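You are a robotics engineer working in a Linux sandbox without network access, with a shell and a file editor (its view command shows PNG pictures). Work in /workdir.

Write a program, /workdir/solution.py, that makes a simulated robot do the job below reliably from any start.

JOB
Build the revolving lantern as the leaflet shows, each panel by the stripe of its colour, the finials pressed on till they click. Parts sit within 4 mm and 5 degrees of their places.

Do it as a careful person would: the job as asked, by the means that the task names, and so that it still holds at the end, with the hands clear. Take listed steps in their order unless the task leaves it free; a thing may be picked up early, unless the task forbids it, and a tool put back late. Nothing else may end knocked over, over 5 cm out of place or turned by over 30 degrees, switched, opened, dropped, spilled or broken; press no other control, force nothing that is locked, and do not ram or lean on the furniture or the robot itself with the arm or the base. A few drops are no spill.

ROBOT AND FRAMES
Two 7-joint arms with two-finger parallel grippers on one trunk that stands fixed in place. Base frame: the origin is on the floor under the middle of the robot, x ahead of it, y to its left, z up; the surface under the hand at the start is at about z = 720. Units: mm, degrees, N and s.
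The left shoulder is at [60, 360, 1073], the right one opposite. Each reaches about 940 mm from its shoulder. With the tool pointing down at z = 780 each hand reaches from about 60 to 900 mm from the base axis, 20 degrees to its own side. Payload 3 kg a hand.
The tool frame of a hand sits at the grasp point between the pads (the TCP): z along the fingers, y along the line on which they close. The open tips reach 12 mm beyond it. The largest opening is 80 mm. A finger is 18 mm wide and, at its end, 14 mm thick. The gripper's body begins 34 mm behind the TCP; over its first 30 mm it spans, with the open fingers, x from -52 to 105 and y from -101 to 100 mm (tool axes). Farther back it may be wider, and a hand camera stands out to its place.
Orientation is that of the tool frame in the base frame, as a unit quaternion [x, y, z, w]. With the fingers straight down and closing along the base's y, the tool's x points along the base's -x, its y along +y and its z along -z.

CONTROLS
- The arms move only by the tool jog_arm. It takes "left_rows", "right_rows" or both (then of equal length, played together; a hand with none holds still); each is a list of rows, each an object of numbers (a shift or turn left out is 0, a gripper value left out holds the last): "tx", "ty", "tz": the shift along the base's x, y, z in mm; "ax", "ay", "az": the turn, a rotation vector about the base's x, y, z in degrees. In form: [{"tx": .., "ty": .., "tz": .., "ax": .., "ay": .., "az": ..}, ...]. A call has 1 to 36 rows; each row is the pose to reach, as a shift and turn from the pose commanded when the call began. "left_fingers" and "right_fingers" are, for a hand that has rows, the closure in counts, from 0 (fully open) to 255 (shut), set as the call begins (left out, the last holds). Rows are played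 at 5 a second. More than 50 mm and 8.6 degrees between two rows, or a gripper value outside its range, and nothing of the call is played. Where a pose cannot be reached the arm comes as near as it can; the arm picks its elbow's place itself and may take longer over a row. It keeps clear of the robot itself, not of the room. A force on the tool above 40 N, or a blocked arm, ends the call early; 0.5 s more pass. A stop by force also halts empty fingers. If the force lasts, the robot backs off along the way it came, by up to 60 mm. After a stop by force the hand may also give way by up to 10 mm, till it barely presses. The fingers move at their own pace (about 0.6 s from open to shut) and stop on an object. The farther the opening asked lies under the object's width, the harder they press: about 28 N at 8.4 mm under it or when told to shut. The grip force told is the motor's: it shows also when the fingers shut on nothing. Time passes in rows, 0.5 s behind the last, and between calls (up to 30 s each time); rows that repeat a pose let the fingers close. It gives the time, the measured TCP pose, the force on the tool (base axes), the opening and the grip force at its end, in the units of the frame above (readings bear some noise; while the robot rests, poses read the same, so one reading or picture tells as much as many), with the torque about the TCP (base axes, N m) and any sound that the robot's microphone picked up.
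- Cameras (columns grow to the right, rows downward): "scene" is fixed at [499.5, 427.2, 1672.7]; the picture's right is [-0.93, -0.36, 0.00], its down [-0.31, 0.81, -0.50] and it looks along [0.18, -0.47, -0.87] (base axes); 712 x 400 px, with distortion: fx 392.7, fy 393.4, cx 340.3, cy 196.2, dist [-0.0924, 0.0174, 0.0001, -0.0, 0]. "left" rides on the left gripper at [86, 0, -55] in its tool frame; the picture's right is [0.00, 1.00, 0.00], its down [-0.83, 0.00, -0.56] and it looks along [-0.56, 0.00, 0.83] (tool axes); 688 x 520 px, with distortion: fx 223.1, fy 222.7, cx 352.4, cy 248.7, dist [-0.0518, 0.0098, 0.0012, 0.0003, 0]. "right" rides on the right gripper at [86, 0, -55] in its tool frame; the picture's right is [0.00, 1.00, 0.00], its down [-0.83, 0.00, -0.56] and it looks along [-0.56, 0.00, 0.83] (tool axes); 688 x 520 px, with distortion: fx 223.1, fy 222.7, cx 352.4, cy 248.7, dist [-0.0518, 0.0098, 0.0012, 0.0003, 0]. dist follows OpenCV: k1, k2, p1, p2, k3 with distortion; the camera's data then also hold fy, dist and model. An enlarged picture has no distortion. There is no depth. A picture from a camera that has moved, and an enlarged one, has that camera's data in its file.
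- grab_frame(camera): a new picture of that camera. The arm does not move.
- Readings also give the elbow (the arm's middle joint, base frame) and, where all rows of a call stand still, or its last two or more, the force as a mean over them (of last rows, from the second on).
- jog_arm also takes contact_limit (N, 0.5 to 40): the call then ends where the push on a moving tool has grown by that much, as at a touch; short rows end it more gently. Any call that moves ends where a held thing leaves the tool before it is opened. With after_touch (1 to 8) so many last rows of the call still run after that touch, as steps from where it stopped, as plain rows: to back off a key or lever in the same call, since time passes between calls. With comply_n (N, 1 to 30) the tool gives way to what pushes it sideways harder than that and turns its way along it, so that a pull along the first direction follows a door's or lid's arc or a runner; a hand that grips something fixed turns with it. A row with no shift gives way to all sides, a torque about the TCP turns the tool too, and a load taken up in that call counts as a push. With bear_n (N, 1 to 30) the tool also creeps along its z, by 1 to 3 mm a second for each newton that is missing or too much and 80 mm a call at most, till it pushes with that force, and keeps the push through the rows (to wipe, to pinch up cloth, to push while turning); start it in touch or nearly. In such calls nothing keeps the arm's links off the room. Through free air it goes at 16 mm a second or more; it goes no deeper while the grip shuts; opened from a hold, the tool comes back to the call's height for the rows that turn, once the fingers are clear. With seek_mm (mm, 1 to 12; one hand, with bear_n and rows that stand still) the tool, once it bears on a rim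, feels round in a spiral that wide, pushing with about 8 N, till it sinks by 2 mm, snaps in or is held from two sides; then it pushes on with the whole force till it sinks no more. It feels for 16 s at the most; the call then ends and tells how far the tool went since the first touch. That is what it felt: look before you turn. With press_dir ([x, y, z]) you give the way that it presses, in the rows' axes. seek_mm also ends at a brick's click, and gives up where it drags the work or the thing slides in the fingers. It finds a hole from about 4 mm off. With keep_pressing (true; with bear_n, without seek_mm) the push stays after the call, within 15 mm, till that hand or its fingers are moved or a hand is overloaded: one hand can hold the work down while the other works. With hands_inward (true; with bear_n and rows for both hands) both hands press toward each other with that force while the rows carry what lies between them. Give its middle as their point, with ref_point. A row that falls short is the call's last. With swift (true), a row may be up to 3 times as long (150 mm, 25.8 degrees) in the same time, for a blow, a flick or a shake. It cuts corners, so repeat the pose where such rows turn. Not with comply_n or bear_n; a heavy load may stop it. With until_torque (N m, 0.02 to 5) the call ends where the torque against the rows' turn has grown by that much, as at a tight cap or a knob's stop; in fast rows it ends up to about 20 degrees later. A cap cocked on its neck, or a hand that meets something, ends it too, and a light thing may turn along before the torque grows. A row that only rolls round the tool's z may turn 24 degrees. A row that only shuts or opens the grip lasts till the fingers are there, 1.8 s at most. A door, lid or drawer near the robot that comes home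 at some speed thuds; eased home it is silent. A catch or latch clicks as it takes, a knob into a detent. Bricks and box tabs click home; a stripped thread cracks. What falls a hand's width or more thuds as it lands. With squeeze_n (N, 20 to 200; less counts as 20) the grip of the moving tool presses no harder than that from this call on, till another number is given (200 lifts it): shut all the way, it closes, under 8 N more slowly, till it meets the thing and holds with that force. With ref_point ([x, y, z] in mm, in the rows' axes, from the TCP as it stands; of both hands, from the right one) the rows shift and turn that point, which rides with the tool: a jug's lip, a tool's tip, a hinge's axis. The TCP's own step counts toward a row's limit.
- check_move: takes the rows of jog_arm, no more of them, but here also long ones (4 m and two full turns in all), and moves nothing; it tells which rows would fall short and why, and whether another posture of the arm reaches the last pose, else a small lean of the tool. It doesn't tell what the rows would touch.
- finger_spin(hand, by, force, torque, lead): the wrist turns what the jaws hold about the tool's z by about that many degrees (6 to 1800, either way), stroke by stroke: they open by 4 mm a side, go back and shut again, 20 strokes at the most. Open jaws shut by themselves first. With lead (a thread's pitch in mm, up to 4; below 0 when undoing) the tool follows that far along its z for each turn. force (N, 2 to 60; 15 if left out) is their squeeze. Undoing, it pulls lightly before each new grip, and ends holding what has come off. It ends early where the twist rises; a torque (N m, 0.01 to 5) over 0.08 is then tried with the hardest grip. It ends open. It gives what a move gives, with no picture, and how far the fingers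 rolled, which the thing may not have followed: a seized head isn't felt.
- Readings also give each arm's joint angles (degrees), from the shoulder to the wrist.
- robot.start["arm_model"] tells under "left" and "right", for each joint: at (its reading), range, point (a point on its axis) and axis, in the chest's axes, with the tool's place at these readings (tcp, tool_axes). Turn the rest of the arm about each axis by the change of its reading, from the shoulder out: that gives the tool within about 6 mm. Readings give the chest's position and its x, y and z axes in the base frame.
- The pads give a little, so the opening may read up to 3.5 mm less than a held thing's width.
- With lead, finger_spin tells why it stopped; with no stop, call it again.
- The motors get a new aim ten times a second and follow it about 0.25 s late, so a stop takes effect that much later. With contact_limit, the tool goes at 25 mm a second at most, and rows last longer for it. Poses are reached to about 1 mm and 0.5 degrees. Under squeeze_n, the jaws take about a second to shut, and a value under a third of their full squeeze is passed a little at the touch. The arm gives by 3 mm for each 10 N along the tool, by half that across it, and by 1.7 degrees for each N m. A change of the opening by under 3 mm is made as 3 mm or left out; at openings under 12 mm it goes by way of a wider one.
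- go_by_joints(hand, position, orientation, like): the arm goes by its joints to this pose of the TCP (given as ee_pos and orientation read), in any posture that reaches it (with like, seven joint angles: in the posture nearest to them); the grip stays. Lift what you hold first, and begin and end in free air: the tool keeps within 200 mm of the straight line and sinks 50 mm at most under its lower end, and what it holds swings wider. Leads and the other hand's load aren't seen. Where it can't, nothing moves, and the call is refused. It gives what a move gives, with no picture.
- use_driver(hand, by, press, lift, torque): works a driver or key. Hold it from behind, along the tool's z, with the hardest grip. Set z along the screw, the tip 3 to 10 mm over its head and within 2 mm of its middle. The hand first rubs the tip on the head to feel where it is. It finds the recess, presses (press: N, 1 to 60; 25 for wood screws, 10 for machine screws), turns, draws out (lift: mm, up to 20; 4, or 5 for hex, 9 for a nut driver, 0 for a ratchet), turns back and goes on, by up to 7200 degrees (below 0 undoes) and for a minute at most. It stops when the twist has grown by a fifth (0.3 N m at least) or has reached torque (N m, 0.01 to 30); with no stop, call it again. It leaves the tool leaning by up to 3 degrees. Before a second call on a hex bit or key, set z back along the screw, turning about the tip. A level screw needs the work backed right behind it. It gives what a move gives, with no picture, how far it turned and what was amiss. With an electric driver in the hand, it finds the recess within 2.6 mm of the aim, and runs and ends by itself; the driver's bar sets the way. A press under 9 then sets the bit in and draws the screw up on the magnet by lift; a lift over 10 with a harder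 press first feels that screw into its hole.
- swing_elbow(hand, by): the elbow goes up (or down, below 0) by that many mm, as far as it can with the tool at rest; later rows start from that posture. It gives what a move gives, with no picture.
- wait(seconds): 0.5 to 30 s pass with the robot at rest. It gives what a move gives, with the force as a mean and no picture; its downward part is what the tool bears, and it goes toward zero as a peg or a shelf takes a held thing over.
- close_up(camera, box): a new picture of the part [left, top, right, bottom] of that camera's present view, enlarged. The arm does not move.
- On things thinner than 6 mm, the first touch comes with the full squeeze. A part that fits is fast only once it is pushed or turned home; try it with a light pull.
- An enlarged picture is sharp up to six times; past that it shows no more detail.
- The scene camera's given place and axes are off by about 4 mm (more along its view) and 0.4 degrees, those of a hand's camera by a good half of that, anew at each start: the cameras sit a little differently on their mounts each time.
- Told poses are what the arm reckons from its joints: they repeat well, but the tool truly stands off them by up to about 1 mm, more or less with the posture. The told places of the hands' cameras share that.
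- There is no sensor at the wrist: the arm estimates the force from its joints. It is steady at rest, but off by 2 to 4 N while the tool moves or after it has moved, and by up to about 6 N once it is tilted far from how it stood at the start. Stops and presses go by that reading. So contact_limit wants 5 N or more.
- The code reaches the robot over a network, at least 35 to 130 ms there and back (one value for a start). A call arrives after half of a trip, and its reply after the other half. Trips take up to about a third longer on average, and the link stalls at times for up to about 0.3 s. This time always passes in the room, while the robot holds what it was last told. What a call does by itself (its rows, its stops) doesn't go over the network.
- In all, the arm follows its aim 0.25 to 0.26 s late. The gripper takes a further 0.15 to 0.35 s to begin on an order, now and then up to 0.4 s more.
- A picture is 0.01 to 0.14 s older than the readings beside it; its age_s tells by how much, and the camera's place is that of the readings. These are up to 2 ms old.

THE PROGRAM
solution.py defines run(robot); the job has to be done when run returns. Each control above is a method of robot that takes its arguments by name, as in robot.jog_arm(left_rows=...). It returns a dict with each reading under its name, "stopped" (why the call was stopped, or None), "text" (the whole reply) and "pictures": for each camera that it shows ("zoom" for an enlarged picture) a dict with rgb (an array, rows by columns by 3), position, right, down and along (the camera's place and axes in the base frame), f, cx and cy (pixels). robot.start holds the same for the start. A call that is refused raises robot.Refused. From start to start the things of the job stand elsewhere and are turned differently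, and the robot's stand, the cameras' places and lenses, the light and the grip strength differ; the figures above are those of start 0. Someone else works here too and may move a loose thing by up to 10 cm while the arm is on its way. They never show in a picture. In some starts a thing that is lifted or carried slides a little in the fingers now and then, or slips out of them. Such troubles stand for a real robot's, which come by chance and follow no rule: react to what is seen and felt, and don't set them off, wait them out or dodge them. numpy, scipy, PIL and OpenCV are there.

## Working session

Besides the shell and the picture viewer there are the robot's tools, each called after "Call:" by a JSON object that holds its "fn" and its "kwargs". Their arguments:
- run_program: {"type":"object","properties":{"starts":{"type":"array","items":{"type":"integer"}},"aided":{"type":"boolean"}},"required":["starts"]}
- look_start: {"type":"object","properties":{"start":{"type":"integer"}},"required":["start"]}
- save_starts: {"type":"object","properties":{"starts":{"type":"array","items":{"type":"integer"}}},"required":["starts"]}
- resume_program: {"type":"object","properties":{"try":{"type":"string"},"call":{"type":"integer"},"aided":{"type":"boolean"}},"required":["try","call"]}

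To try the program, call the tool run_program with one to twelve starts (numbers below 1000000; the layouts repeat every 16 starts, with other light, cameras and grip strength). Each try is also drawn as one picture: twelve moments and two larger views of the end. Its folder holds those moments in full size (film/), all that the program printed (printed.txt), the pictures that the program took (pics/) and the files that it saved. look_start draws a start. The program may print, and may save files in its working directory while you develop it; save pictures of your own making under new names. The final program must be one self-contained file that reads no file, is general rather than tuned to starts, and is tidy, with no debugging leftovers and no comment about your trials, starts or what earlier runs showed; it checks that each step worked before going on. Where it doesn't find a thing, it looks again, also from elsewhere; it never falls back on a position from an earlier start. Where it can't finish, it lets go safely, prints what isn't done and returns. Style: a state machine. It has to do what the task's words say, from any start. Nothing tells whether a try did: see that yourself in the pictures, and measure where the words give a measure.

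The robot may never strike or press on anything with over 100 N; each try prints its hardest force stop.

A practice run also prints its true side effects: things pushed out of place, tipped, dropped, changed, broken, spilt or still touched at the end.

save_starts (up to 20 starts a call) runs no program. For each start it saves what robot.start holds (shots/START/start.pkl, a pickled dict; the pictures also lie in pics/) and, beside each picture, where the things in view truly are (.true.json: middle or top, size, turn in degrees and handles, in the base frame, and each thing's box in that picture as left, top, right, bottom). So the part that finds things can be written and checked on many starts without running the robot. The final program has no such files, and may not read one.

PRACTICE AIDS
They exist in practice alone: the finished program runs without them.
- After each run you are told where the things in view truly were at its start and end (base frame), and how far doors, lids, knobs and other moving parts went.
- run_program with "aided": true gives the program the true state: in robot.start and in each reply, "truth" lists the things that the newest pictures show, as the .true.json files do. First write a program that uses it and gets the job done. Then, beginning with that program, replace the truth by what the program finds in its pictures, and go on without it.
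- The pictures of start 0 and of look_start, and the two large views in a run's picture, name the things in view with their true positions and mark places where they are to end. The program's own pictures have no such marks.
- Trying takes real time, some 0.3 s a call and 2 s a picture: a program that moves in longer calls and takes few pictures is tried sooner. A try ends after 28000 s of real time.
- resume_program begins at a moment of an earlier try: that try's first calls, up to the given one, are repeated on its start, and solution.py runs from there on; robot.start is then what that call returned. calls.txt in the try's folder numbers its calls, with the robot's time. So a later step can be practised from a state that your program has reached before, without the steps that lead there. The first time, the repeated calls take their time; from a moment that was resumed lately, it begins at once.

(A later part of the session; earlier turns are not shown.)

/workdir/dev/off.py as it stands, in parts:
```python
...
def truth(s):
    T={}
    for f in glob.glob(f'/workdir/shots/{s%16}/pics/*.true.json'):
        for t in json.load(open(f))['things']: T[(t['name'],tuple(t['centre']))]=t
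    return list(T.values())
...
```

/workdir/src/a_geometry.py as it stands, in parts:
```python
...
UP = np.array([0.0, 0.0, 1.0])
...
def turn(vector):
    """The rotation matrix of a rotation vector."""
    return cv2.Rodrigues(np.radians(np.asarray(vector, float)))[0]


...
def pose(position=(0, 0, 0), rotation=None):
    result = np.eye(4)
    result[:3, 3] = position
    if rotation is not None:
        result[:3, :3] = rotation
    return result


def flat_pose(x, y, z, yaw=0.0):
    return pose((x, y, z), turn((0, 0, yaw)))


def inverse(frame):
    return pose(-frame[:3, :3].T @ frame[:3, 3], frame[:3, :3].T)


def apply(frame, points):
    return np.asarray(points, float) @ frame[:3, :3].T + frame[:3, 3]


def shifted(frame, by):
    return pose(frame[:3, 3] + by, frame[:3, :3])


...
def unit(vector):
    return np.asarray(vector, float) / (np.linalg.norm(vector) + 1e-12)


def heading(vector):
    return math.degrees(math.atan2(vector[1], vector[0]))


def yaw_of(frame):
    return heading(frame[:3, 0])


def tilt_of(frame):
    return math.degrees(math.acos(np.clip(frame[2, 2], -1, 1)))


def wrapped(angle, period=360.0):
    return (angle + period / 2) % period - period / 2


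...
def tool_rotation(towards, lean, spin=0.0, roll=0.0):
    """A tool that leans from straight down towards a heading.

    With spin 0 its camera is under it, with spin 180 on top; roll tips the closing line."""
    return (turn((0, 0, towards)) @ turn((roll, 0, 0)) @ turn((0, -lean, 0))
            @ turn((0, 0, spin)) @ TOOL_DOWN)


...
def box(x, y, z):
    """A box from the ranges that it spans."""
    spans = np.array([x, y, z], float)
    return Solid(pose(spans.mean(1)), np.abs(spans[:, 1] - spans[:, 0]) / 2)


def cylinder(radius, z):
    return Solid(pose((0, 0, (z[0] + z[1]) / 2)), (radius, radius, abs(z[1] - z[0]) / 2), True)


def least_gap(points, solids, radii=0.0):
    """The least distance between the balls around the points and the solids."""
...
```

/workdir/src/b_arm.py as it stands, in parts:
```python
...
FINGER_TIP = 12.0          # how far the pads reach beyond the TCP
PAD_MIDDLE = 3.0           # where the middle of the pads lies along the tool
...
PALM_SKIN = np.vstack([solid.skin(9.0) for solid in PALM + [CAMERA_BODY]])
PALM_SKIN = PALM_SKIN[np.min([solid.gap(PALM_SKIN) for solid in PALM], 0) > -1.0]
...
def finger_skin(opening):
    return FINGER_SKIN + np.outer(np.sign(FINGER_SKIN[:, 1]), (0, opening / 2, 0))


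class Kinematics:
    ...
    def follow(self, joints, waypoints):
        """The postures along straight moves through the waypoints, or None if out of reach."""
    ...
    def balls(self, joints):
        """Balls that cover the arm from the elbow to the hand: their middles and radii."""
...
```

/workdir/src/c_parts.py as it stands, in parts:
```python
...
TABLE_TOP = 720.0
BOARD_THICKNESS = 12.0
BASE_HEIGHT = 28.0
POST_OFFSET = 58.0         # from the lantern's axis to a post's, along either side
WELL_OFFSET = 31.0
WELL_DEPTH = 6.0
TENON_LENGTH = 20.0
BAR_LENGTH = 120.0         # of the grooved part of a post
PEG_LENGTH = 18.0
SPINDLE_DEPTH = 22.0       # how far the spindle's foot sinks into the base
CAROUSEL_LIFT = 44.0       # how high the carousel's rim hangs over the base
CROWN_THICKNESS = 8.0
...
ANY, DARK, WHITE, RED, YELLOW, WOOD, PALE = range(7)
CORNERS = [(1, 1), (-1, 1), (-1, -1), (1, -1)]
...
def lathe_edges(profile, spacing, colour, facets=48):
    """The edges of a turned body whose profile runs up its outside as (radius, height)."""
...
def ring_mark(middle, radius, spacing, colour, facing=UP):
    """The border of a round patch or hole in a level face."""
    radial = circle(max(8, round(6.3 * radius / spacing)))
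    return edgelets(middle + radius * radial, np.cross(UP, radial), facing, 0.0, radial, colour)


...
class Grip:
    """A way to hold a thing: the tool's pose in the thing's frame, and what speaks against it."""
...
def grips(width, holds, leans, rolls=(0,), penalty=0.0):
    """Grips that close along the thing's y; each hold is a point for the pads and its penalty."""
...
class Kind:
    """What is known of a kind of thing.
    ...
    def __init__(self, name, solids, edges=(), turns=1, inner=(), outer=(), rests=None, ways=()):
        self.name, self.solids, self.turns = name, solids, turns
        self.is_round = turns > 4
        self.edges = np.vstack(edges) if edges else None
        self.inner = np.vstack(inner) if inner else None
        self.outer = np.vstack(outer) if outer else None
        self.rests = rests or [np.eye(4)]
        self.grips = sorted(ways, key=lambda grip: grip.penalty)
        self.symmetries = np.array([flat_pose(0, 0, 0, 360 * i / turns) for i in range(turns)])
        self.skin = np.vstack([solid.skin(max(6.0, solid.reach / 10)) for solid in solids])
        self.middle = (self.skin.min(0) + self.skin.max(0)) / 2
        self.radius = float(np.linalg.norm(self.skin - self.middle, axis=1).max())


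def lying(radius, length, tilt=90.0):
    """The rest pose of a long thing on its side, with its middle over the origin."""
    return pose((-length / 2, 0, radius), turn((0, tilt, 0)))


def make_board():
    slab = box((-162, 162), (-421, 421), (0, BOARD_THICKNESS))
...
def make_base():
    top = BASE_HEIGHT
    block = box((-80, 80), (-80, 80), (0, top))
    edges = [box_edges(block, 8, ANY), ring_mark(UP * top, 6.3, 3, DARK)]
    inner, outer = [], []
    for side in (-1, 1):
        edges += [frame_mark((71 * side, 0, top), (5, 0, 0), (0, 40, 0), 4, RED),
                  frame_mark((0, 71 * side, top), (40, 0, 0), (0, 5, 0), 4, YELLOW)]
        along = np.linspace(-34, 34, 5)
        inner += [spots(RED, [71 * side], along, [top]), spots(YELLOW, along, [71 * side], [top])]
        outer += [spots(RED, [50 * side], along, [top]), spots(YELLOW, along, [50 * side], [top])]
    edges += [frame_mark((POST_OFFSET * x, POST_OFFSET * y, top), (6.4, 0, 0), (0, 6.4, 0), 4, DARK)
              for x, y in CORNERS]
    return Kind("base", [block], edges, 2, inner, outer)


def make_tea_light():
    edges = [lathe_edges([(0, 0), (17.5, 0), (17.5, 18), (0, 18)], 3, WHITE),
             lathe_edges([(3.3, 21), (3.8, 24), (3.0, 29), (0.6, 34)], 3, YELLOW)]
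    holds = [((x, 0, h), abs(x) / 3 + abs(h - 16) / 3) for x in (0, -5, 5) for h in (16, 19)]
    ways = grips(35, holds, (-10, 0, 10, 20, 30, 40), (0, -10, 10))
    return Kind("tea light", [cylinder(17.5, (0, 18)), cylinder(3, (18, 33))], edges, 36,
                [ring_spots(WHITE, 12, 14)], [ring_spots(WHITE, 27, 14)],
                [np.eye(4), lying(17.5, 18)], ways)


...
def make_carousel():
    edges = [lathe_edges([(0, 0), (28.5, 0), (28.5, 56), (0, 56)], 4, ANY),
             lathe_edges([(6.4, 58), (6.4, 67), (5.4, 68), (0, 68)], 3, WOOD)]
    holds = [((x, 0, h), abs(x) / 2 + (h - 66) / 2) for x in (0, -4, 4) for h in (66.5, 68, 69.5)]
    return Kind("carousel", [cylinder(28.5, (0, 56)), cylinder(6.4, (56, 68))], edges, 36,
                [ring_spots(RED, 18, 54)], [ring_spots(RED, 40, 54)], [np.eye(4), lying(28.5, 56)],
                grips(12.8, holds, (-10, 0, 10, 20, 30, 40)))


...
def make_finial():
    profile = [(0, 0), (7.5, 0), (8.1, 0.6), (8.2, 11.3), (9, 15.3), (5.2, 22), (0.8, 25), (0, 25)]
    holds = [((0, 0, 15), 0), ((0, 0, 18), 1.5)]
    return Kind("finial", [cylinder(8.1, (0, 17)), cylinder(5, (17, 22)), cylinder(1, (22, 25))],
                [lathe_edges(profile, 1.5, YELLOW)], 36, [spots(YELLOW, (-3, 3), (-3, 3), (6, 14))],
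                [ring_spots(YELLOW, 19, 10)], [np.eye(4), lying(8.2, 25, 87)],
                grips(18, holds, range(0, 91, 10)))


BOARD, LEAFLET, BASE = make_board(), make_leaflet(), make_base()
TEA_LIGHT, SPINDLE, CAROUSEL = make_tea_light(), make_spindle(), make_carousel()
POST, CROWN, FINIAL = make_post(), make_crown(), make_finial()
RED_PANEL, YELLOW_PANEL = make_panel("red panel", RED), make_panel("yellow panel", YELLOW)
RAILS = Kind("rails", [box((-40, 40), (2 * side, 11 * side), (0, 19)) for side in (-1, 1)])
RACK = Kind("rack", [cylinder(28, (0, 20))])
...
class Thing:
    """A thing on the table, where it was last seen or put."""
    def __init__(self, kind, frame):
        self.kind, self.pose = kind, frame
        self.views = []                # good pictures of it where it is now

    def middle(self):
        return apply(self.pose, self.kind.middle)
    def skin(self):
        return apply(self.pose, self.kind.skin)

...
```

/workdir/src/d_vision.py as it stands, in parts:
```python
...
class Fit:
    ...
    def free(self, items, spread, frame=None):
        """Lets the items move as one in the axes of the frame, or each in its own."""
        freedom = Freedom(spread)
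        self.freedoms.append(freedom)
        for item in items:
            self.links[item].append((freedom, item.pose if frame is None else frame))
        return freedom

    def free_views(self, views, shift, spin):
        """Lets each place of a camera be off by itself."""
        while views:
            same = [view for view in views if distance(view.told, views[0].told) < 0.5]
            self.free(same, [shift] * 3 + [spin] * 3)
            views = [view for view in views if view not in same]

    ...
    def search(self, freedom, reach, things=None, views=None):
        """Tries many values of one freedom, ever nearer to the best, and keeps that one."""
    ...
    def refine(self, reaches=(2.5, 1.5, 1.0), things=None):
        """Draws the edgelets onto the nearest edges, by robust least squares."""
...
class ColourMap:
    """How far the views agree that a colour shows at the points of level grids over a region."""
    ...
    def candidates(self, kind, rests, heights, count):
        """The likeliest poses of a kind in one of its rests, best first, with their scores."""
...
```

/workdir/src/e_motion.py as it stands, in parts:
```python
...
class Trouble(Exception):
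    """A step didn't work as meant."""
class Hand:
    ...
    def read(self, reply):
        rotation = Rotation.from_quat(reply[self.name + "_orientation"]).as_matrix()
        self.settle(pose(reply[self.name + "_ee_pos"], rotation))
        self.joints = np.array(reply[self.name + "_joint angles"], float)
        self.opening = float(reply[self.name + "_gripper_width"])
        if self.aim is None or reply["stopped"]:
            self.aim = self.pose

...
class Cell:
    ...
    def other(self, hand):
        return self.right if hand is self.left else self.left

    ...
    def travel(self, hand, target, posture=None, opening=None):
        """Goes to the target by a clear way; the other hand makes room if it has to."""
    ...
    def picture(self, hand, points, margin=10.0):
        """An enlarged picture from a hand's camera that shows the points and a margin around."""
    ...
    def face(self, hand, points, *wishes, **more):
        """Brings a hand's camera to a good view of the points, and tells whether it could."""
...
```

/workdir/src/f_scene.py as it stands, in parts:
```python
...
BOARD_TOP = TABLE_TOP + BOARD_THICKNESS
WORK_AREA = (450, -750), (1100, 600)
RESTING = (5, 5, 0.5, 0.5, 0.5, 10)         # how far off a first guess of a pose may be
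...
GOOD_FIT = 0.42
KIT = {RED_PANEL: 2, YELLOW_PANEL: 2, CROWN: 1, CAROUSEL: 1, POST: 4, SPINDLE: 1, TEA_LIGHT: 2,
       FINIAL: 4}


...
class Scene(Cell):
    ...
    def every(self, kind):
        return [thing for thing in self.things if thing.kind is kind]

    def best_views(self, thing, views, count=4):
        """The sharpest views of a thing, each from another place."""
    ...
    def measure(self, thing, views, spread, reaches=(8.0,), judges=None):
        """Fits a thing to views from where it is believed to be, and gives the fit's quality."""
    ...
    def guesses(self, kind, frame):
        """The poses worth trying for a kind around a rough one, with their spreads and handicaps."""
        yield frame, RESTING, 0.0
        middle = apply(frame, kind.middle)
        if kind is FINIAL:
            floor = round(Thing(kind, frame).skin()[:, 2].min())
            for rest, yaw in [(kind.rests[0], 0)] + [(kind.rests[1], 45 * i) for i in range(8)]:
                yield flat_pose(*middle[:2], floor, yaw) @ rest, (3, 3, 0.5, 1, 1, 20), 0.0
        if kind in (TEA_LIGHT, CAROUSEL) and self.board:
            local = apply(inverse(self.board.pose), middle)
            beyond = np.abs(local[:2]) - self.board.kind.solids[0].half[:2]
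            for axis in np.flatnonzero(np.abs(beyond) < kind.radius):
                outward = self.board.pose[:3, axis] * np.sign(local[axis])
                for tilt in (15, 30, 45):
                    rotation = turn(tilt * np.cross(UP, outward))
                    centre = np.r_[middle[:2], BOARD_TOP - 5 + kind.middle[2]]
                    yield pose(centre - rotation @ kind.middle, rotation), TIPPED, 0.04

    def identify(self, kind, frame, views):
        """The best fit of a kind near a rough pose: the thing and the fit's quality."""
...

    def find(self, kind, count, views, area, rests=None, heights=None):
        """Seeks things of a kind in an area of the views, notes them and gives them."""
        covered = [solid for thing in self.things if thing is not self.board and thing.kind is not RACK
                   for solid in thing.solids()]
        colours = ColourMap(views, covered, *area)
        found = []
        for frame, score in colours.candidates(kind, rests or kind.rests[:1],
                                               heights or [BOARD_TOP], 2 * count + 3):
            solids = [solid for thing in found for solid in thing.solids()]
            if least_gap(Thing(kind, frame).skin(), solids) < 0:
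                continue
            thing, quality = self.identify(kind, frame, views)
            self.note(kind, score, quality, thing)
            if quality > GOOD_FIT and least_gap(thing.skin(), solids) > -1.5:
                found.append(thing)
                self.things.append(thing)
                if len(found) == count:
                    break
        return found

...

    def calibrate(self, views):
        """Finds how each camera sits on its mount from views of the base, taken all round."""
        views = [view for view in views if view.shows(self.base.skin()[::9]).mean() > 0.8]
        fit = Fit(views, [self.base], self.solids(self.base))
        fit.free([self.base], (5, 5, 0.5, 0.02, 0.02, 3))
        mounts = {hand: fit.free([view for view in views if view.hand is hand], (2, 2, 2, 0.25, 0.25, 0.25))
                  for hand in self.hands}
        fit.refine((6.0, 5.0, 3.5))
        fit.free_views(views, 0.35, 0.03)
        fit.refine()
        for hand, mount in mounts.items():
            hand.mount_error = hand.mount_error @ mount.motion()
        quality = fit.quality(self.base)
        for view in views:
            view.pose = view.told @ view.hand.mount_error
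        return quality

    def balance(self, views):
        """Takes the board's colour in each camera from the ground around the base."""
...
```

View /workdir/m0.png

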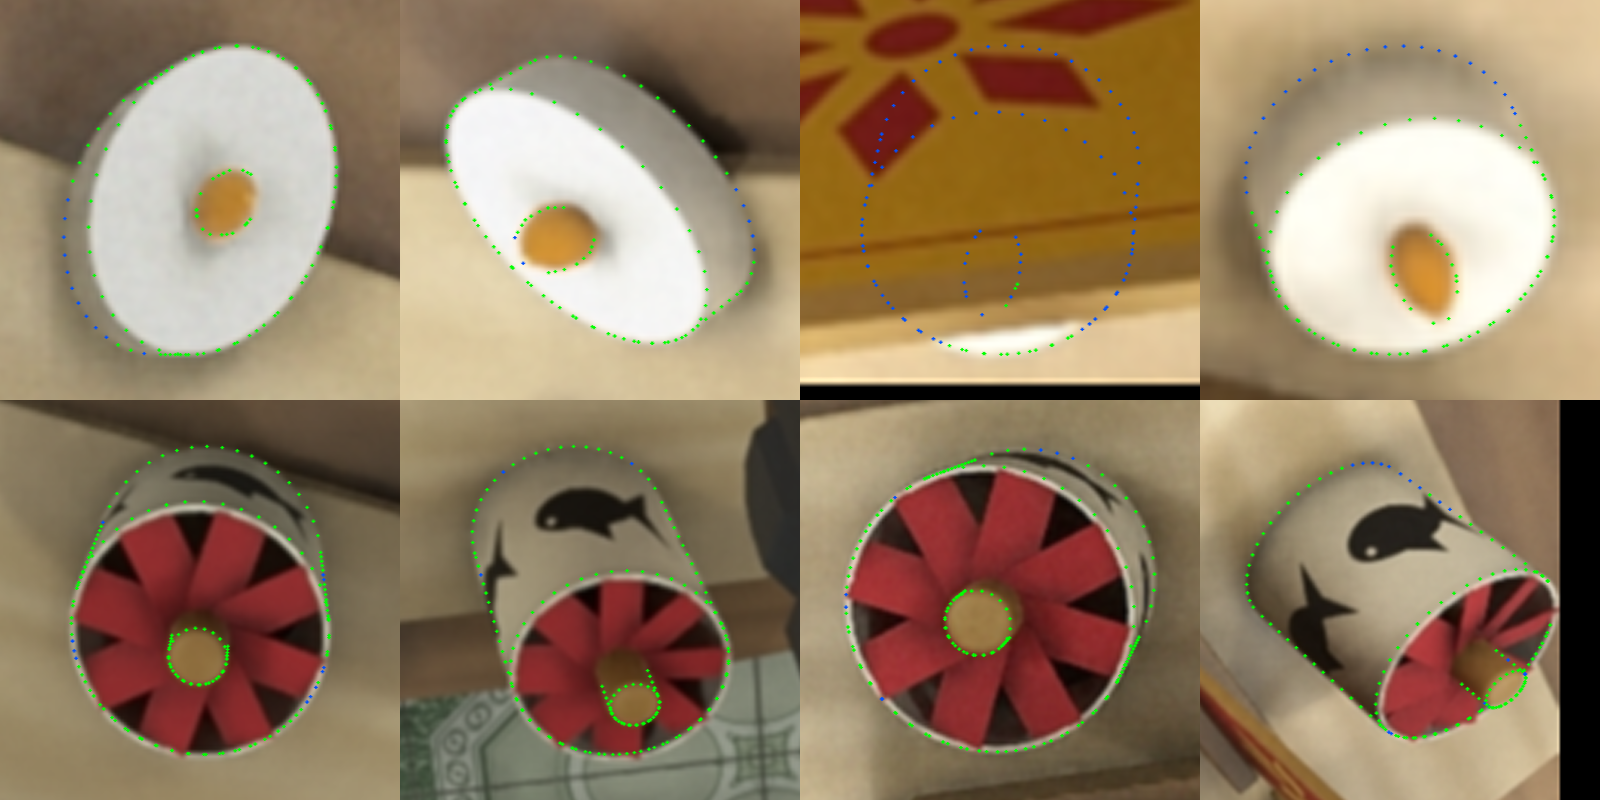

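```bash
cd /workdir && python - <<'E'
p='src/c_parts.py';s=open(p).read()
s=s.replace('''    edges = [lathe_edges([(0, 0), (17.5, 0), (17.5, 18), (0, 18)], 3, WHITE),
             lathe_edges([(3.3, 21), (3.8, 24), (3.0, 29), (0.6, 34)], 3, YELLOW)]''','''    edges = [lathe_edges([(0, 0), (17.5, 0), (17.5, 17.4), (0, 17.4)], 4, WHITE),
             ring_mark(UP * 17.4, 17.5, 2.5, WHITE),
             lathe_edges([(2.4, 18), (3.5, 22), (3.6, 26), (2.7, 30.5), (1.4, 33), (0, 34)], 3, YELLOW)]''')
s=s.replace('[cylinder(17.5, (0, 18)), cylinder(3, (18, 33))]','[cylinder(17.5, (0, 17.4)), cylinder(3, (17.4, 33))]')
s=s.replace('''    edges = [lathe_edges([(0, 0), (28.5, 0), (28.5, 56), (0, 56)], 4, ANY),
             lathe_edges([(6.4, 58), (6.4, 67), (5.4, 68), (0, 68)], 3, WOOD)]''','''    edges = [lathe_edges([(0, 0), (28.5, 0), (28.5, 54), (0, 54)], 4, ANY),
             ring_mark(UP * 54, 28.5, 4, ANY), ring_mark(UP * 67.5, 5.9, 2, WOOD),
             lathe_edges([(6.3, 58), (6.3, 67)], 2, WOOD)]''')
s=s.replace('[cylinder(28.5, (0, 56)), cylinder(6.4, (56, 68))]','[cylinder(28.5, (0, 54.5)), cylinder(6.3, (54.5, 68))]')
s=s.replace('''    return Kind("base", [block], edges, 2, inner, outer)''','''    ways = []
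    for lean in (-20, -10, 0, 10, 20):
        lowest = turn((0, -lean, 0)) @ (-7 * np.sign(lean), 0, PAD_MIDDLE - FINGER_TIP)
        ways += grips(2 * WELL_OFFSET - 34, [(UP * (top - WELL_DEPTH + 1.5) - lowest, 0)], [lean])
    return Kind("base", [block], edges, 2, inner, outer, None, ways)''')
s=s.replace('''    holds = [((0, 0, 15), 0), ((0, 0, 18), 1.5)]''','''    holds = [((x, 0, h), abs(x) / 4 + (h - 15) / 2) for x in (0, -4.5, 4.5) for h in (15, 18)]''')
s=s.replace('grips(18, holds, range(0, 91, 10))','grips(18, holds, range(0, 91, 5))')
s=s.replace('''        self.radius = float(np.linalg.norm(self.skin - self.middle, axis=1).max())
''','''        self.radius = float(np.linalg.norm(self.skin - self.middle, axis=1).max())
        self.top = UP * self.skin[:, 2].max()

    def twin(self, frame, like):
        """Of the poses in which it looks as at the frame, the one nearest to another."""
        relative = frame[:3, :3].T @ like[:3, :3]
        yaw = heading((relative[0, 0] + relative[1, 1], relative[1, 0] - relative[0, 1]))
        return frame @ flat_pose(0, 0, 0, yaw - (0 if self.is_round else wrapped(yaw, 360 / self.turns)))
''')
s=s.replace('''        self.views = []                # good pictures of it where it is now
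''','''        self.views = []                # good pictures of it where it is now
        self.support = None            # the thing that it leans on
''')
open(p,'w').write(s)

p='src/f_scene.py';s=open(p).read()
s=s.replace('''KIT = {RED_PANEL: 2, YELLOW_PANEL: 2, CROWN: 1, CAROUSEL: 1, POST: 4, SPINDLE: 1, TEA_LIGHT: 2,
       FINIAL: 4}
''','''PANELS = (RED_PANEL, YELLOW_PANEL)
KIT = {RED_PANEL: 2, YELLOW_PANEL: 2, CROWN: 1, CAROUSEL: 1, POST: 4, SPINDLE: 1, TEA_LIGHT: 2,
       FINIAL: 4}
UNSEEN = Kind("unseen things", [box((-210, 110), (-480, 440), (0, 165))])
''')
s=s.replace('''        middle = apply(frame, kind.middle)
        if kind is FINIAL:''','''        middle = apply(frame, kind.middle)
        if kind is POST:
            for yaw in (22.5, 45, 67.5):
                yield frame @ flat_pose(0, 0, 0, yaw), RESTING, 0.0
        if kind is FINIAL:''')
a=s.index('    def find(self');b=s.index('    def calibrate')
s=s[:a]+'''    def find(self, kind, count, views, area, rests, heights):
        """Seeks things of a kind in an area of the views, notes them and gives them."""
        covered = [solid for thing in self.things for solid in thing.solids()
                   if thing.kind not in (BOARD, RACK, UNSEEN)]
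        found = []
        for frame, score in ColourMap(views, covered, *area).candidates(kind, rests, heights, 2 * count + 3):
            taken = [solid for thing in self.every(kind) for solid in thing.solids()]
            if least_gap(Thing(kind, frame).skin(), taken) < 0:
                continue
            thing, quality = self.identify(kind, frame, views)
            self.note("find", thing, score=score, quality=quality)  #dev
            if quality > GOOD_FIT and least_gap(thing.skin(), taken) > -1.5:
                found.append(thing)
                self.things.append(thing)
                if len(found) == count:
                    break
        return found

    def note(self, *what, **values):  #dev
        pass  #dev

'''+s[b:]
s=s.replace("(2, 2, 2, 0.25, 0.25, 0.25)","(1.5, 1.5, 3, 0.25, 0.25, 0.25)")
s=s.rstrip('\n')+'''

    def find_base(self):
        """Finds the base in a wide view, from where the hands are or from above the table."""
        table = np.array([(x, y, BOARD_TOP) for x in (500, 950) for y in (-350, 350)])
        places = [(hand, None) for hand in self.hands]
        places += [(hand, pose((500, hand.arm.side * y, 1100), tool_rotation(0, 10)))
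                   for y in (120, 300) for hand in self.hands[::-1]]
        for hand, place in places:
            if place is not None:
                self.travel(hand, place)
            found = self.find(BASE, 1, [self.picture(hand, table)], WORK_AREA, BASE.rests, [BOARD_TOP])
            if found:
                found[0].pose = BASE.twin(found[0].pose, np.eye(4))
                return found[0]
        raise Trouble("the base is nowhere to be seen")

    def region(self, xs, ys, z):
        """The corners of a rectangle that lies as given from the base."""
        return self.base.pose[:3, 3] + [(x, y, z) for x in xs for y in ys]

    def tour(self, stops):
        """Views of some regions from each stop, which is a hand and what it is to face."""
        views = []
        for hand, regions, *wishes in stops:
            if self.face(hand, regions[0], *wishes, hidden_by=[]):
                views += [self.picture(hand, region, 20) for region in regions]
        return views

    def find_kit(self, views):
        """Seeks the parts that are still missing, and tells whether none is missing now."""
        middle = self.base.pose[:2, 3]
        area = middle + (-300, -560), middle + (220, 520)
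        for kind, count in KIT.items():
            missing = count - len(self.every(kind))
            heights = {CROWN: [BOARD_TOP + 8], TEA_LIGHT: [BOARD_TOP, TABLE_TOP],
                       CAROUSEL: [BOARD_TOP, TABLE_TOP]}.get(kind, [BOARD_TOP])
            rests = kind.rests if kind is FINIAL else kind.rests[:1]
            for thing in self.find(kind, missing, views, area, rests, heights) if missing else ():
                stand = RAILS if kind in PANELS else RACK if kind in (POST, SPINDLE) else None
                if stand:
                    self.things.append(Thing(stand, flat_pose(*thing.pose[:3, 3], yaw_of(thing.pose))))
        return all(len(self.every(kind)) == count for kind, count in KIT.items())

    def take_stock(self):
        """Looks over the table, calibrates the cameras and finds all the parts."""
        self.things = [Thing(UNSEEN, pose((x, 0, BOARD_TOP))) for x in (700, 1000)]
        self.base = self.find_base()
        middle = self.base.pose[:3, 3]
        self.board = Thing(BOARD, pose(middle + (-41, 0, -BOARD_THICKNESS)))
        unseen = [Thing(UNSEEN, pose(middle)), Thing(LEAFLET, pose(middle + (135, 20, -BOARD_THICKNESS)))]
        self.things = [self.base, self.board] + unseen
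        base, centre = self.region((-80, 80), (-80, 80), 28), self.region((-230, 110), (-170, 170), 8)
        right, left = self.region((-240, 130), (-490, -90), 8), self.region((-230, 110), (90, 430), 50)
        far = self.region((-40, 150), (-490, -90), 8)
        views = self.tour([
            (self.right, [right, base], 200, 55, 400, 0), (self.right, [base, centre], 180, 55, 290, 0),
            (self.right, [base, centre], -90, 55, 290, 90), (self.right, [far, right, base], 0, 80, 380, 180),
            (self.left, [left, base], 170, 50, 380, 0), (self.left, [base, centre], 135, 55, 290, 0),
            (self.left, [base, centre], 90, 55, 290, -90), (self.left, [left, base], 0, 80, 400, 180)])
        self.things = [self.base, self.board]
        if self.calibrate(views) < GOOD_FIT:
            raise Trouble("the views of the base don't agree")
        self.balance(views)
        self.board.pose = pose(self.base.pose[:3, 3] + (-41, 0, -BOARD_THICKNESS))
        self.measure(self.board, views, (30, 30, 0.02, 0.02, 0.02, 2), (40, 15, 6))
        wide = [view for view in views if view.focus < 500]
        behind = middle[:2] + (60, -350), middle[:2] + (420, 350)
        if not self.find(LEAFLET, 1, wide, behind, LEAFLET.rests, [TABLE_TOP]):
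            self.things.append(unseen[1])
        for y in (-290, -440, -150, 0, 200):
            if self.find_kit(views):
                return
            hand = self.right if middle[1] + y < 0 else self.left
            near, far = (self.region(xs, (y - 110, y + 110), 8) for xs in ((-240, 0), (-40, 170)))
            self.things.append(unseen[0])
            views += self.tour([(hand, [far, near], 0, 75, 270, 180),
                                (hand, [near, far], 90 * hand.arm.side, 55, 280)])
            self.things.remove(unseen[0])
        if not self.find_kit(views):
            raise Trouble("not all the parts are to be seen")

    def confirm(self, thing, hand):
        """Measures a thing anew in a picture from a hand near it; tells whether it is still there."""
        view, believed = self.picture(hand, thing.skin(), 22), thing.pose
        views = [view] + self.best_views(thing, thing.views, 3)
        fit = Fit(views, [thing], self.solids(thing))
        fit.free([thing], (1.5, 1.5, 0.7, 1.5, 1.5, 2), pose(thing.middle()))
        fit.free_views(views[1:], 1.0, 0.1)
        whole = fit.free(views[1:] + [thing], (1.2, 1.2, 0.5, 0.02, 0.02, 0.02), pose(thing.middle()))
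        fit.search(whole, 4.0, views=[view])
        fit.refine()
        quality = fit.quality(thing, [view])
        self.note("confirm", thing, views=[view], quality=quality, moved=thing.middle() - apply(believed, thing.kind.middle))  #dev
        if quality < GOOD_FIT:
            thing.pose = believed
        return quality >= GOOD_FIT

    def seek(self, thing):
        """Finds a thing again that is not where it was believed to be."""
        centre, views = np.r_[thing.middle()[:2], BOARD_TOP], []
        self.things.remove(thing)
        hands = sorted(self.hands, key=lambda hand: np.linalg.norm(hand.arm.shoulder - centre))
        for span in (130, 260):
            area = centre[:2] - span, centre[:2] + span
            region = centre + [(x * span, y * span, 0) for x, y in CORNERS]
            views += self.tour([(hands[0], [region], azimuth, elevation, 170 + span)
                                for azimuth, elevation in ((180, 60), (60, 75), (-60, 75))])
            heights = [BOARD_TOP, TABLE_TOP] + [BOARD_TOP + 8] * (thing.kind is CROWN)
            for found in self.find(thing.kind, 1, views, area, thing.kind.rests, heights):
                thing.pose, thing.views, thing.support = found.pose, found.views, None
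                self.things[self.things.index(found)] = thing
                return
        raise Trouble(f"a {thing.kind.name} is lost")


'''
open(p,'w').write(s)
E
cat > src/g_plan.py <<'E'
# ----------------------------------------------------------------------------------------------
# Planning: the places in the lantern, and the hand and grip that bring a thing to a place.
# ----------------------------------------------------------------------------------------------
PICK_RISE = 40.0           # from a grip up to where the hand comes from and goes to
PALM_ROOM, FINGER_ROOM, ARM_ROOM = 3.0, 0.8, 6.0
LONGEST_DRAG = 44.0
PROP_TILT = 12.0           # of a panel that leans on another


class Seat:
    """A place in the lantern.

    A part goes into it from straight above, for the last stretch (depth) led by the base or by
    the parts in the seats that are its guides. It is first measured higher up by hover."""

    def __init__(self, step, kind, local, depth, guides=(), hover=12.0):
        self.step, self.kind, self.local = step, kind, local
        self.depth, self.guides, self.hover = depth, guides, hover
        self.thing = None

    def entry(self, base):
        """The pose in which a part begins to go in, as the guides truly stand."""
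        frame = shifted(base @ self.local, self.depth * UP)
        if not self.guides:
            return frame
        meant = np.array([apply(base @ seat.local, seat.kind.top) for seat in self.guides])
        found = np.array([apply(seat.thing.pose, seat.kind.top) for seat in self.guides])
        arms, moves = meant - meant.mean(0), found - meant
        yaw = math.degrees(np.cross(arms, moves)[:, 2].sum() / ((arms ** 2).sum() + 1))
        return shifted(frame, moves.mean(0) * (1, 1, 0)) @ flat_pose(0, 0, 0, yaw)


def lantern_seats():
    """All the seats, in the order of the leaflet's steps and the far ones first."""
    shoulder = BASE_HEIGHT + BAR_LENGTH
    lights = [Seat(2, TEA_LIGHT, pose((0, side * WELL_OFFSET, BASE_HEIGHT - WELL_DEPTH)), WELL_DEPTH)
              for side in (1, -1)]
    spindle = Seat(3, SPINDLE, pose(UP * (BASE_HEIGHT - SPINDLE_DEPTH)), SPINDLE_DEPTH)
    carousel = Seat(4, CAROUSEL, pose(UP * (BASE_HEIGHT + CAROUSEL_LIFT)),
                    SPINDLE.top[2] - SPINDLE_DEPTH - CAROUSEL_LIFT, [spindle])
    posts = [Seat(5, POST, pose((x * POST_OFFSET, y * POST_OFFSET, BASE_HEIGHT - TENON_LENGTH)),
                  TENON_LENGTH) for x in (1, -1) for y in (1, -1)]
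    panels = []
    for kind, x, y in ((RED_PANEL, 1, 0), (YELLOW_PANEL, 0, 1), (YELLOW_PANEL, 0, -1), (RED_PANEL, -1, 0)):
        local = flat_pose(x * POST_OFFSET, y * POST_OFFSET, BASE_HEIGHT, 90 * x)
        guides = [post for post in posts if post.local[:2, 3] @ (x, y) > 0]
        panels.append(Seat(6, kind, local, BAR_LENGTH, guides, PEG_LENGTH + 10))
    crown = Seat(7, CROWN, pose(UP * shoulder), PEG_LENGTH, posts)
    finials = [Seat(8, FINIAL, pose((*post.local[:2, 3], shoulder + CROWN_THICKNESS)),
                    PEG_LENGTH - CROWN_THICKNESS, [post]) for post in posts]
    return lights + [spindle, carousel] + posts + panels + [crown] + finials


def rising(tool):
    """The way up that keeps the pads in their planes."""
    return unit(UP - tool[2, 1] * tool[:3, 1])


class Places:
    """Poses that a thing may be taken from or put to, what each costs, and the rise from them."""

    def __init__(self, frames, costs=0.0, rise=PICK_RISE):
        self.frames, self.rise = np.array(frames).reshape(-1, 4, 4), rise
        self.costs = np.broadcast_to(costs, len(self.frames))


class Stance:
    """A way for a hand to stand at a thing: the thing's pose, the tool's, and the opening."""

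    def __init__(self, frame, tool, opening, rise, cost):
        self.frame, self.tool, self.opening, self.cost = frame, tool, opening, cost
        self.above = shifted(tool, rise * rising(tool))
        self.posture = None            # at the pose above


class Plan:
    def __init__(self, hand, thing, grip, pick, place):
        self.hand, self.thing, self.grip, self.pick, self.place = hand, thing, grip, pick, place
        self.cost = grip.penalty + place.cost + (pick.cost if pick else 0.0)


class Planner(Scene):
    """The scene, and the means to choose how to move the things in it."""

    def stance(self, hand, grip, places, solids, limit):
        """The cheapest stance under a limit with room for the hand, or None."""
        tools = places.frames @ grip.tool
        raised = tools + pose(places.rise * UP) - np.eye(4)
        slack = np.minimum(hand.arm.slack(tools), hand.arm.slack(raised))
        easy = tool_rotation(heading(tools[0, :3, 3] - hand.arm.shoulder), 15)
        twist = np.degrees(np.arccos(np.clip(((tools[:, :3, :3] * easy).sum((1, 2)) - 1) / 2, -1, 1)))
        costs = places.costs + twist / 70 + (np.maximum(0, 40 - slack) / 16) ** 2
        lowest = (tools[:, 2, :3] @ PALM_SKIN[::5].T).min(1) + tools[:, 2, 3]
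        costs[(slack < 0) | (lowest < TABLE_TOP) | (tools[:, 2, 2] > -0.15)] = np.inf
        best = None
        for i in np.argsort(costs):
            if costs[i] >= limit:
                break
            way = [shifted(tools[i], rise * rising(tools[i]))
                   for rise in np.linspace(0, places.rise, 2 + int(places.rise // 30))]
            room = least_gap(apply(way[0], PALM_SKIN), solids)
            if room >= PALM_ROOM:
                room = min(room, *(least_gap(apply(tool, PALM_SKIN), solids) for tool in way[1:]))
            if room < PALM_ROOM:
                continue
            for spare in (16, 11, 7):
                fingers = np.vstack([finger_skin(grip.width + spare), finger_skin(grip.width)])
                gap = least_gap(np.vstack([apply(tool, fingers) for tool in way]), solids)
                cost = costs[i] + max(0, 10 - room) / 2 + max(0, 3 - gap) + (16 - spare) / 8
                if gap >= FINGER_ROOM and cost < limit:
                    best = Stance(places.frames[i], tools[i], grip.width + spare, places.rise, cost)
                    limit = cost
                if gap > 3:
                    break
        return best

    def posed(self, hand, stance, solids):
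        """Finds the arm a posture for a stance, and tells whether there is one."""
        postures = hand.arm.postures(stance.above, hand.joints)
        for posture in sorted(postures, key=lambda joints: np.abs(joints - hand.joints).sum()):
            path = hand.arm.follow(posture, [stance.tool])
            if path is not None:
                middles, radii = hand.arm.balls(path[[0, -1]])
                if min(least_gap(balls, solids, radii) for balls in middles) > ARM_ROOM:
                    stance.posture = posture
                    return True
        return False

    def plan(self, thing, places, limit=np.inf, without=()):
        """The cheapest plan under a limit to take a thing and bring it to one of the places."""
        solids, best = self.solids(thing, *without), None
        starts = Places(thing.pose @ thing.kind.symmetries)
        for grip, hand in itertools.product(thing.kind.grips, self.hands):
            pick = self.stance(hand, grip, starts, solids, limit - grip.penalty)
            place = pick and self.stance(hand, grip, places, solids, limit - grip.penalty - pick.cost)
            if place and self.posed(hand, pick, solids) and self.posed(hand, place, solids):
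                best = Plan(hand, thing, grip, pick, place)
                limit = best.cost - 0.2
        return best

    def replan(self, plan, places):
        """The plan for a thing that is in the hand already, as it sits there, or None."""
        hand, solids = plan.hand, self.solids(plan.thing)
        grip = Grip(inverse(hand.hold), plan.grip.width, 0.0)
        place = self.stance(hand, grip, places, solids, np.inf)
        return Plan(hand, plan.thing, grip, None, place) if place and self.posed(hand, place, solids) else None

    def seat_places(self, seat, base):
        return Places(base @ seat.local @ seat.kind.symmetries, rise=seat.depth + seat.hover)

    def free_spots(self, thing, keep_off):
        """Places on the board where a thing can stand, with room around it and clear of solids."""
        xs, ys = np.meshgrid(np.arange(-140, 141, 10), np.arange(-400, 401, 10))
        points = apply(self.board.pose, np.c_[xs.ravel(), ys.ravel(), np.full(xs.size, BOARD_THICKNESS)])
        radius = thing.kind.skin[:, 0].max()
        others = [solid for other in self.things if other not in (thing, self.board) for solid in other.solids()]
        room, away = (np.min([solid.gap(points + 12 * UP) for solid in solids], 0) - radius
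                      for solids in (others, keep_off))
        reach = np.max([np.linalg.norm((points - hand.arm.shoulder)[:, :2], axis=1) for hand in self.hands], 0)
        costs = (np.maximum(0, 45 - room) / 12 + np.maximum(0, 85 - away) / 12
                 + np.maximum(0, reach - 740) / 60)
        costs[(room < 18) | (away < 45)] = np.inf
        frames, prices = [], []
        tilts = (0, 8, 14, 19) if tilt_of(thing.pose) > 60 else (0,)
        while len(frames) < 200 * len(tilts) and np.isfinite(costs.min()):
            i = costs.argmin()
            for yaw, tilt in itertools.product(range(0, 360, 15), tilts):
                lift = 1.0 + radius * math.sin(math.radians(tilt))
                frames.append(flat_pose(*points[i] + lift * UP, yaw) @ pose(rotation=turn((0, tilt, 0))))
                prices.append(costs[i] + (tilt / 8) ** 2)
            costs[np.linalg.norm(points - points[i], axis=1) < 35] = np.inf
        return Places(frames, prices) if frames else None

    def leaning_places(self, panel, support):
        """Places where a panel leans on the back of another, with one end jutting out."""
        facing = YELLOW_PANEL.twin(flat_pose(*support.pose[:3, 3], yaw_of(support.pose)), flat_pose(0, 0, 0, -90))
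        foot = panel.kind.top[2] * math.sin(math.radians(PROP_TILT)) + 7
        frames = [facing @ pose((jut, foot, 1.0), turn((PROP_TILT, 0, 0))) @ panel.kind.symmetries
                  for jut in (-40, 40)]
        solids = self.solids(panel, self.board)
        frames = [pair for pair in frames if least_gap(apply(pair[0], panel.kind.skin), solids) > 1]
        return Places(frames) if frames else None


E
cat > dev/p1.py <<'E'
# plan the whole job on true layouts
exec(open('/workdir/dev/off.py').read())
Bs={0:(760,-80),1:(810,-130),2:(760,20),3:(810,-80),4:(760,-180),5:(810,-180),6:(810,-130),7:(760,-80),8:(810,-30),9:(810,-130),10:(760,-180),11:(760,-80),12:(760,-180),13:(810,-80),14:(810,-180),15:(810,-80)}
E
python - <<'E'
import json,glob
exec(open('/workdir/dev/p1.py').read())
for s in range(16):
    T=truth(s);B=np.array([*Bs[s],732]);print(s,[(t['name'].split()[-1][:3],*(np.array(t['centre'])-B).astype(int).tolist(),t['tilt']) for t in T if t['name'].split()[-1] in('light','carousel','finial')])
E
```

```text
0 [('lig', 81, -409, 17, 0), ('lig', 65, -113, 17, 0), ('car', -116, -269, 34, 0), ('fin', -109, 43, 9, 87), ('fin', -112, 8, 9, 87), ('fin', -150, -30, 12, 0)]
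1 [('lig', 4, -135, 17, 0), ('lig', -215, -313, 11, 30), ('car', -196, -165, 34, 0), ('fin', -150, 90, 12, 0), ('fin', -145, 13, 9, 87), ('fin', -150, -30, 12, 0)]
2 [('lig', -149, -436, 11, 27), ('lig', -166, -312, 17, 0), ('car', -125, -148, 34, 0), ('fin', -123, 65, 9, 87), ('fin', -150, 30, 12, 0), ('fin', -107, -2, 9, 87)]
3 [('lig', 76, -180, 17, 0), ('lig', 105, -402, 17, 0), ('car', -175, -377, 34, 0), ('fin', -114, 104, 9, 87), ('fin', -120, 49, 9, 87), ('fin', -129, -40, 9, 87)]
4 [('lig', 72, -241, 17, 0), ('lig', -64, -446, 5, 0), ('car', -133, -162, 34, 0), ('fin', -150, 90, 12, 0), ('fin', -150, 30, 12, 0), ('fin', -120, -12, 9, 87)]
5 [('lig', -222, -279, 5, 0), ('lig', 89, -252, 17, 0), ('car', -110, -385, 34, 0), ('fin', -137, 43, 9, 87), ('fin', -124, -16, 9, 87), ('fin', -111, -46, 9, 87)]
6 [('lig', -161, -388, 17, 0), ('lig', -214, -41, 11, 33), ('car', 88, -306, 34, 0), ('fin', -150, 90, 12, 0), ('fin', -105, 6, 9, 87), ('fin', -150, -30, 12, 0)]
7 [('lig', -189, 146, 17, 0), ('lig', 75, -278, 17, 0), ('car', -194, -429, 29, 16), ('fin', -121, 93, 9, 87), ('fin', -125, 26, 9, 87), ('fin', -150, -30, 12, 0)]
8 [('lig', 83, -140, 17, 0), ('lig', -218, -300, 5, 0), ('car', -118, -168, 34, 0), ('fin', -123, 73, 9, 87), ('fin', -150, 12, 9, 87), ('fin', -150, -30, 12, 0)]
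9 [('lig', 88, -131, 17, 0), ('lig', -222, -219, 5, 0), ('car', 95, -347, 34, 0), ('fin', -150, 90, 12, 0), ('fin', -150, 30, 12, 0), ('fin', -109, 1, 9, 87)]
10 [('lig', -213, -114, 11, 37), ('lig', -213, -280, 11, 36), ('car', -175, -360, 34, 0), ('fin', -134, 82, 9, 87), ('fin', -148, 12, 9, 87), ('fin', -142, -34, 9, 87)]
11 [('lig', -214, 35, 11, 33), ('lig', -63, -122, 17, 0), ('car', -104, -452, 28, 13), ('fin', -111, 77, 9, 87), ('fin', -150, 30, 12, 0), ('fin', -118, 16, 9, 86)]
12 [('lig', -198, 60, 17, 0), ('lig', -212, -59, 12, 43), ('car', 78, -222, 34, 0), ('fin', -123, 62, 9, 87), ('fin', -150, 30, 12, 0), ('fin', -111, -42, 9, 87)]
13 [('lig', -193, -434, 11, 35), ('lig', -219, -211, 10, 24), ('car', -102, -346, 34, 0), ('fin', -149, 69, 9, 87), ('fin', -126, 33, 9, 87), ('fin', -150, -30, 12, 0)]
14 [('lig', -92, -222, 17, 0), ('lig', -117, -445, 5, 0), ('car', -220, -260, 29, 18), ('fin', -149, 95, 9, 87), ('fin', -103, 45, 9, 87), ('fin', -116, -79, 9, 87)]
15 [('lig', -172, -137, 17, 0), ('lig', 40, -453, 5, 0), ('car', -109, -456, 22, 0), ('fin', -111, 97, 9, 87), ('fin', -152, 78, 9, 87), ('fin', -150, -30, 12, 0)]
```

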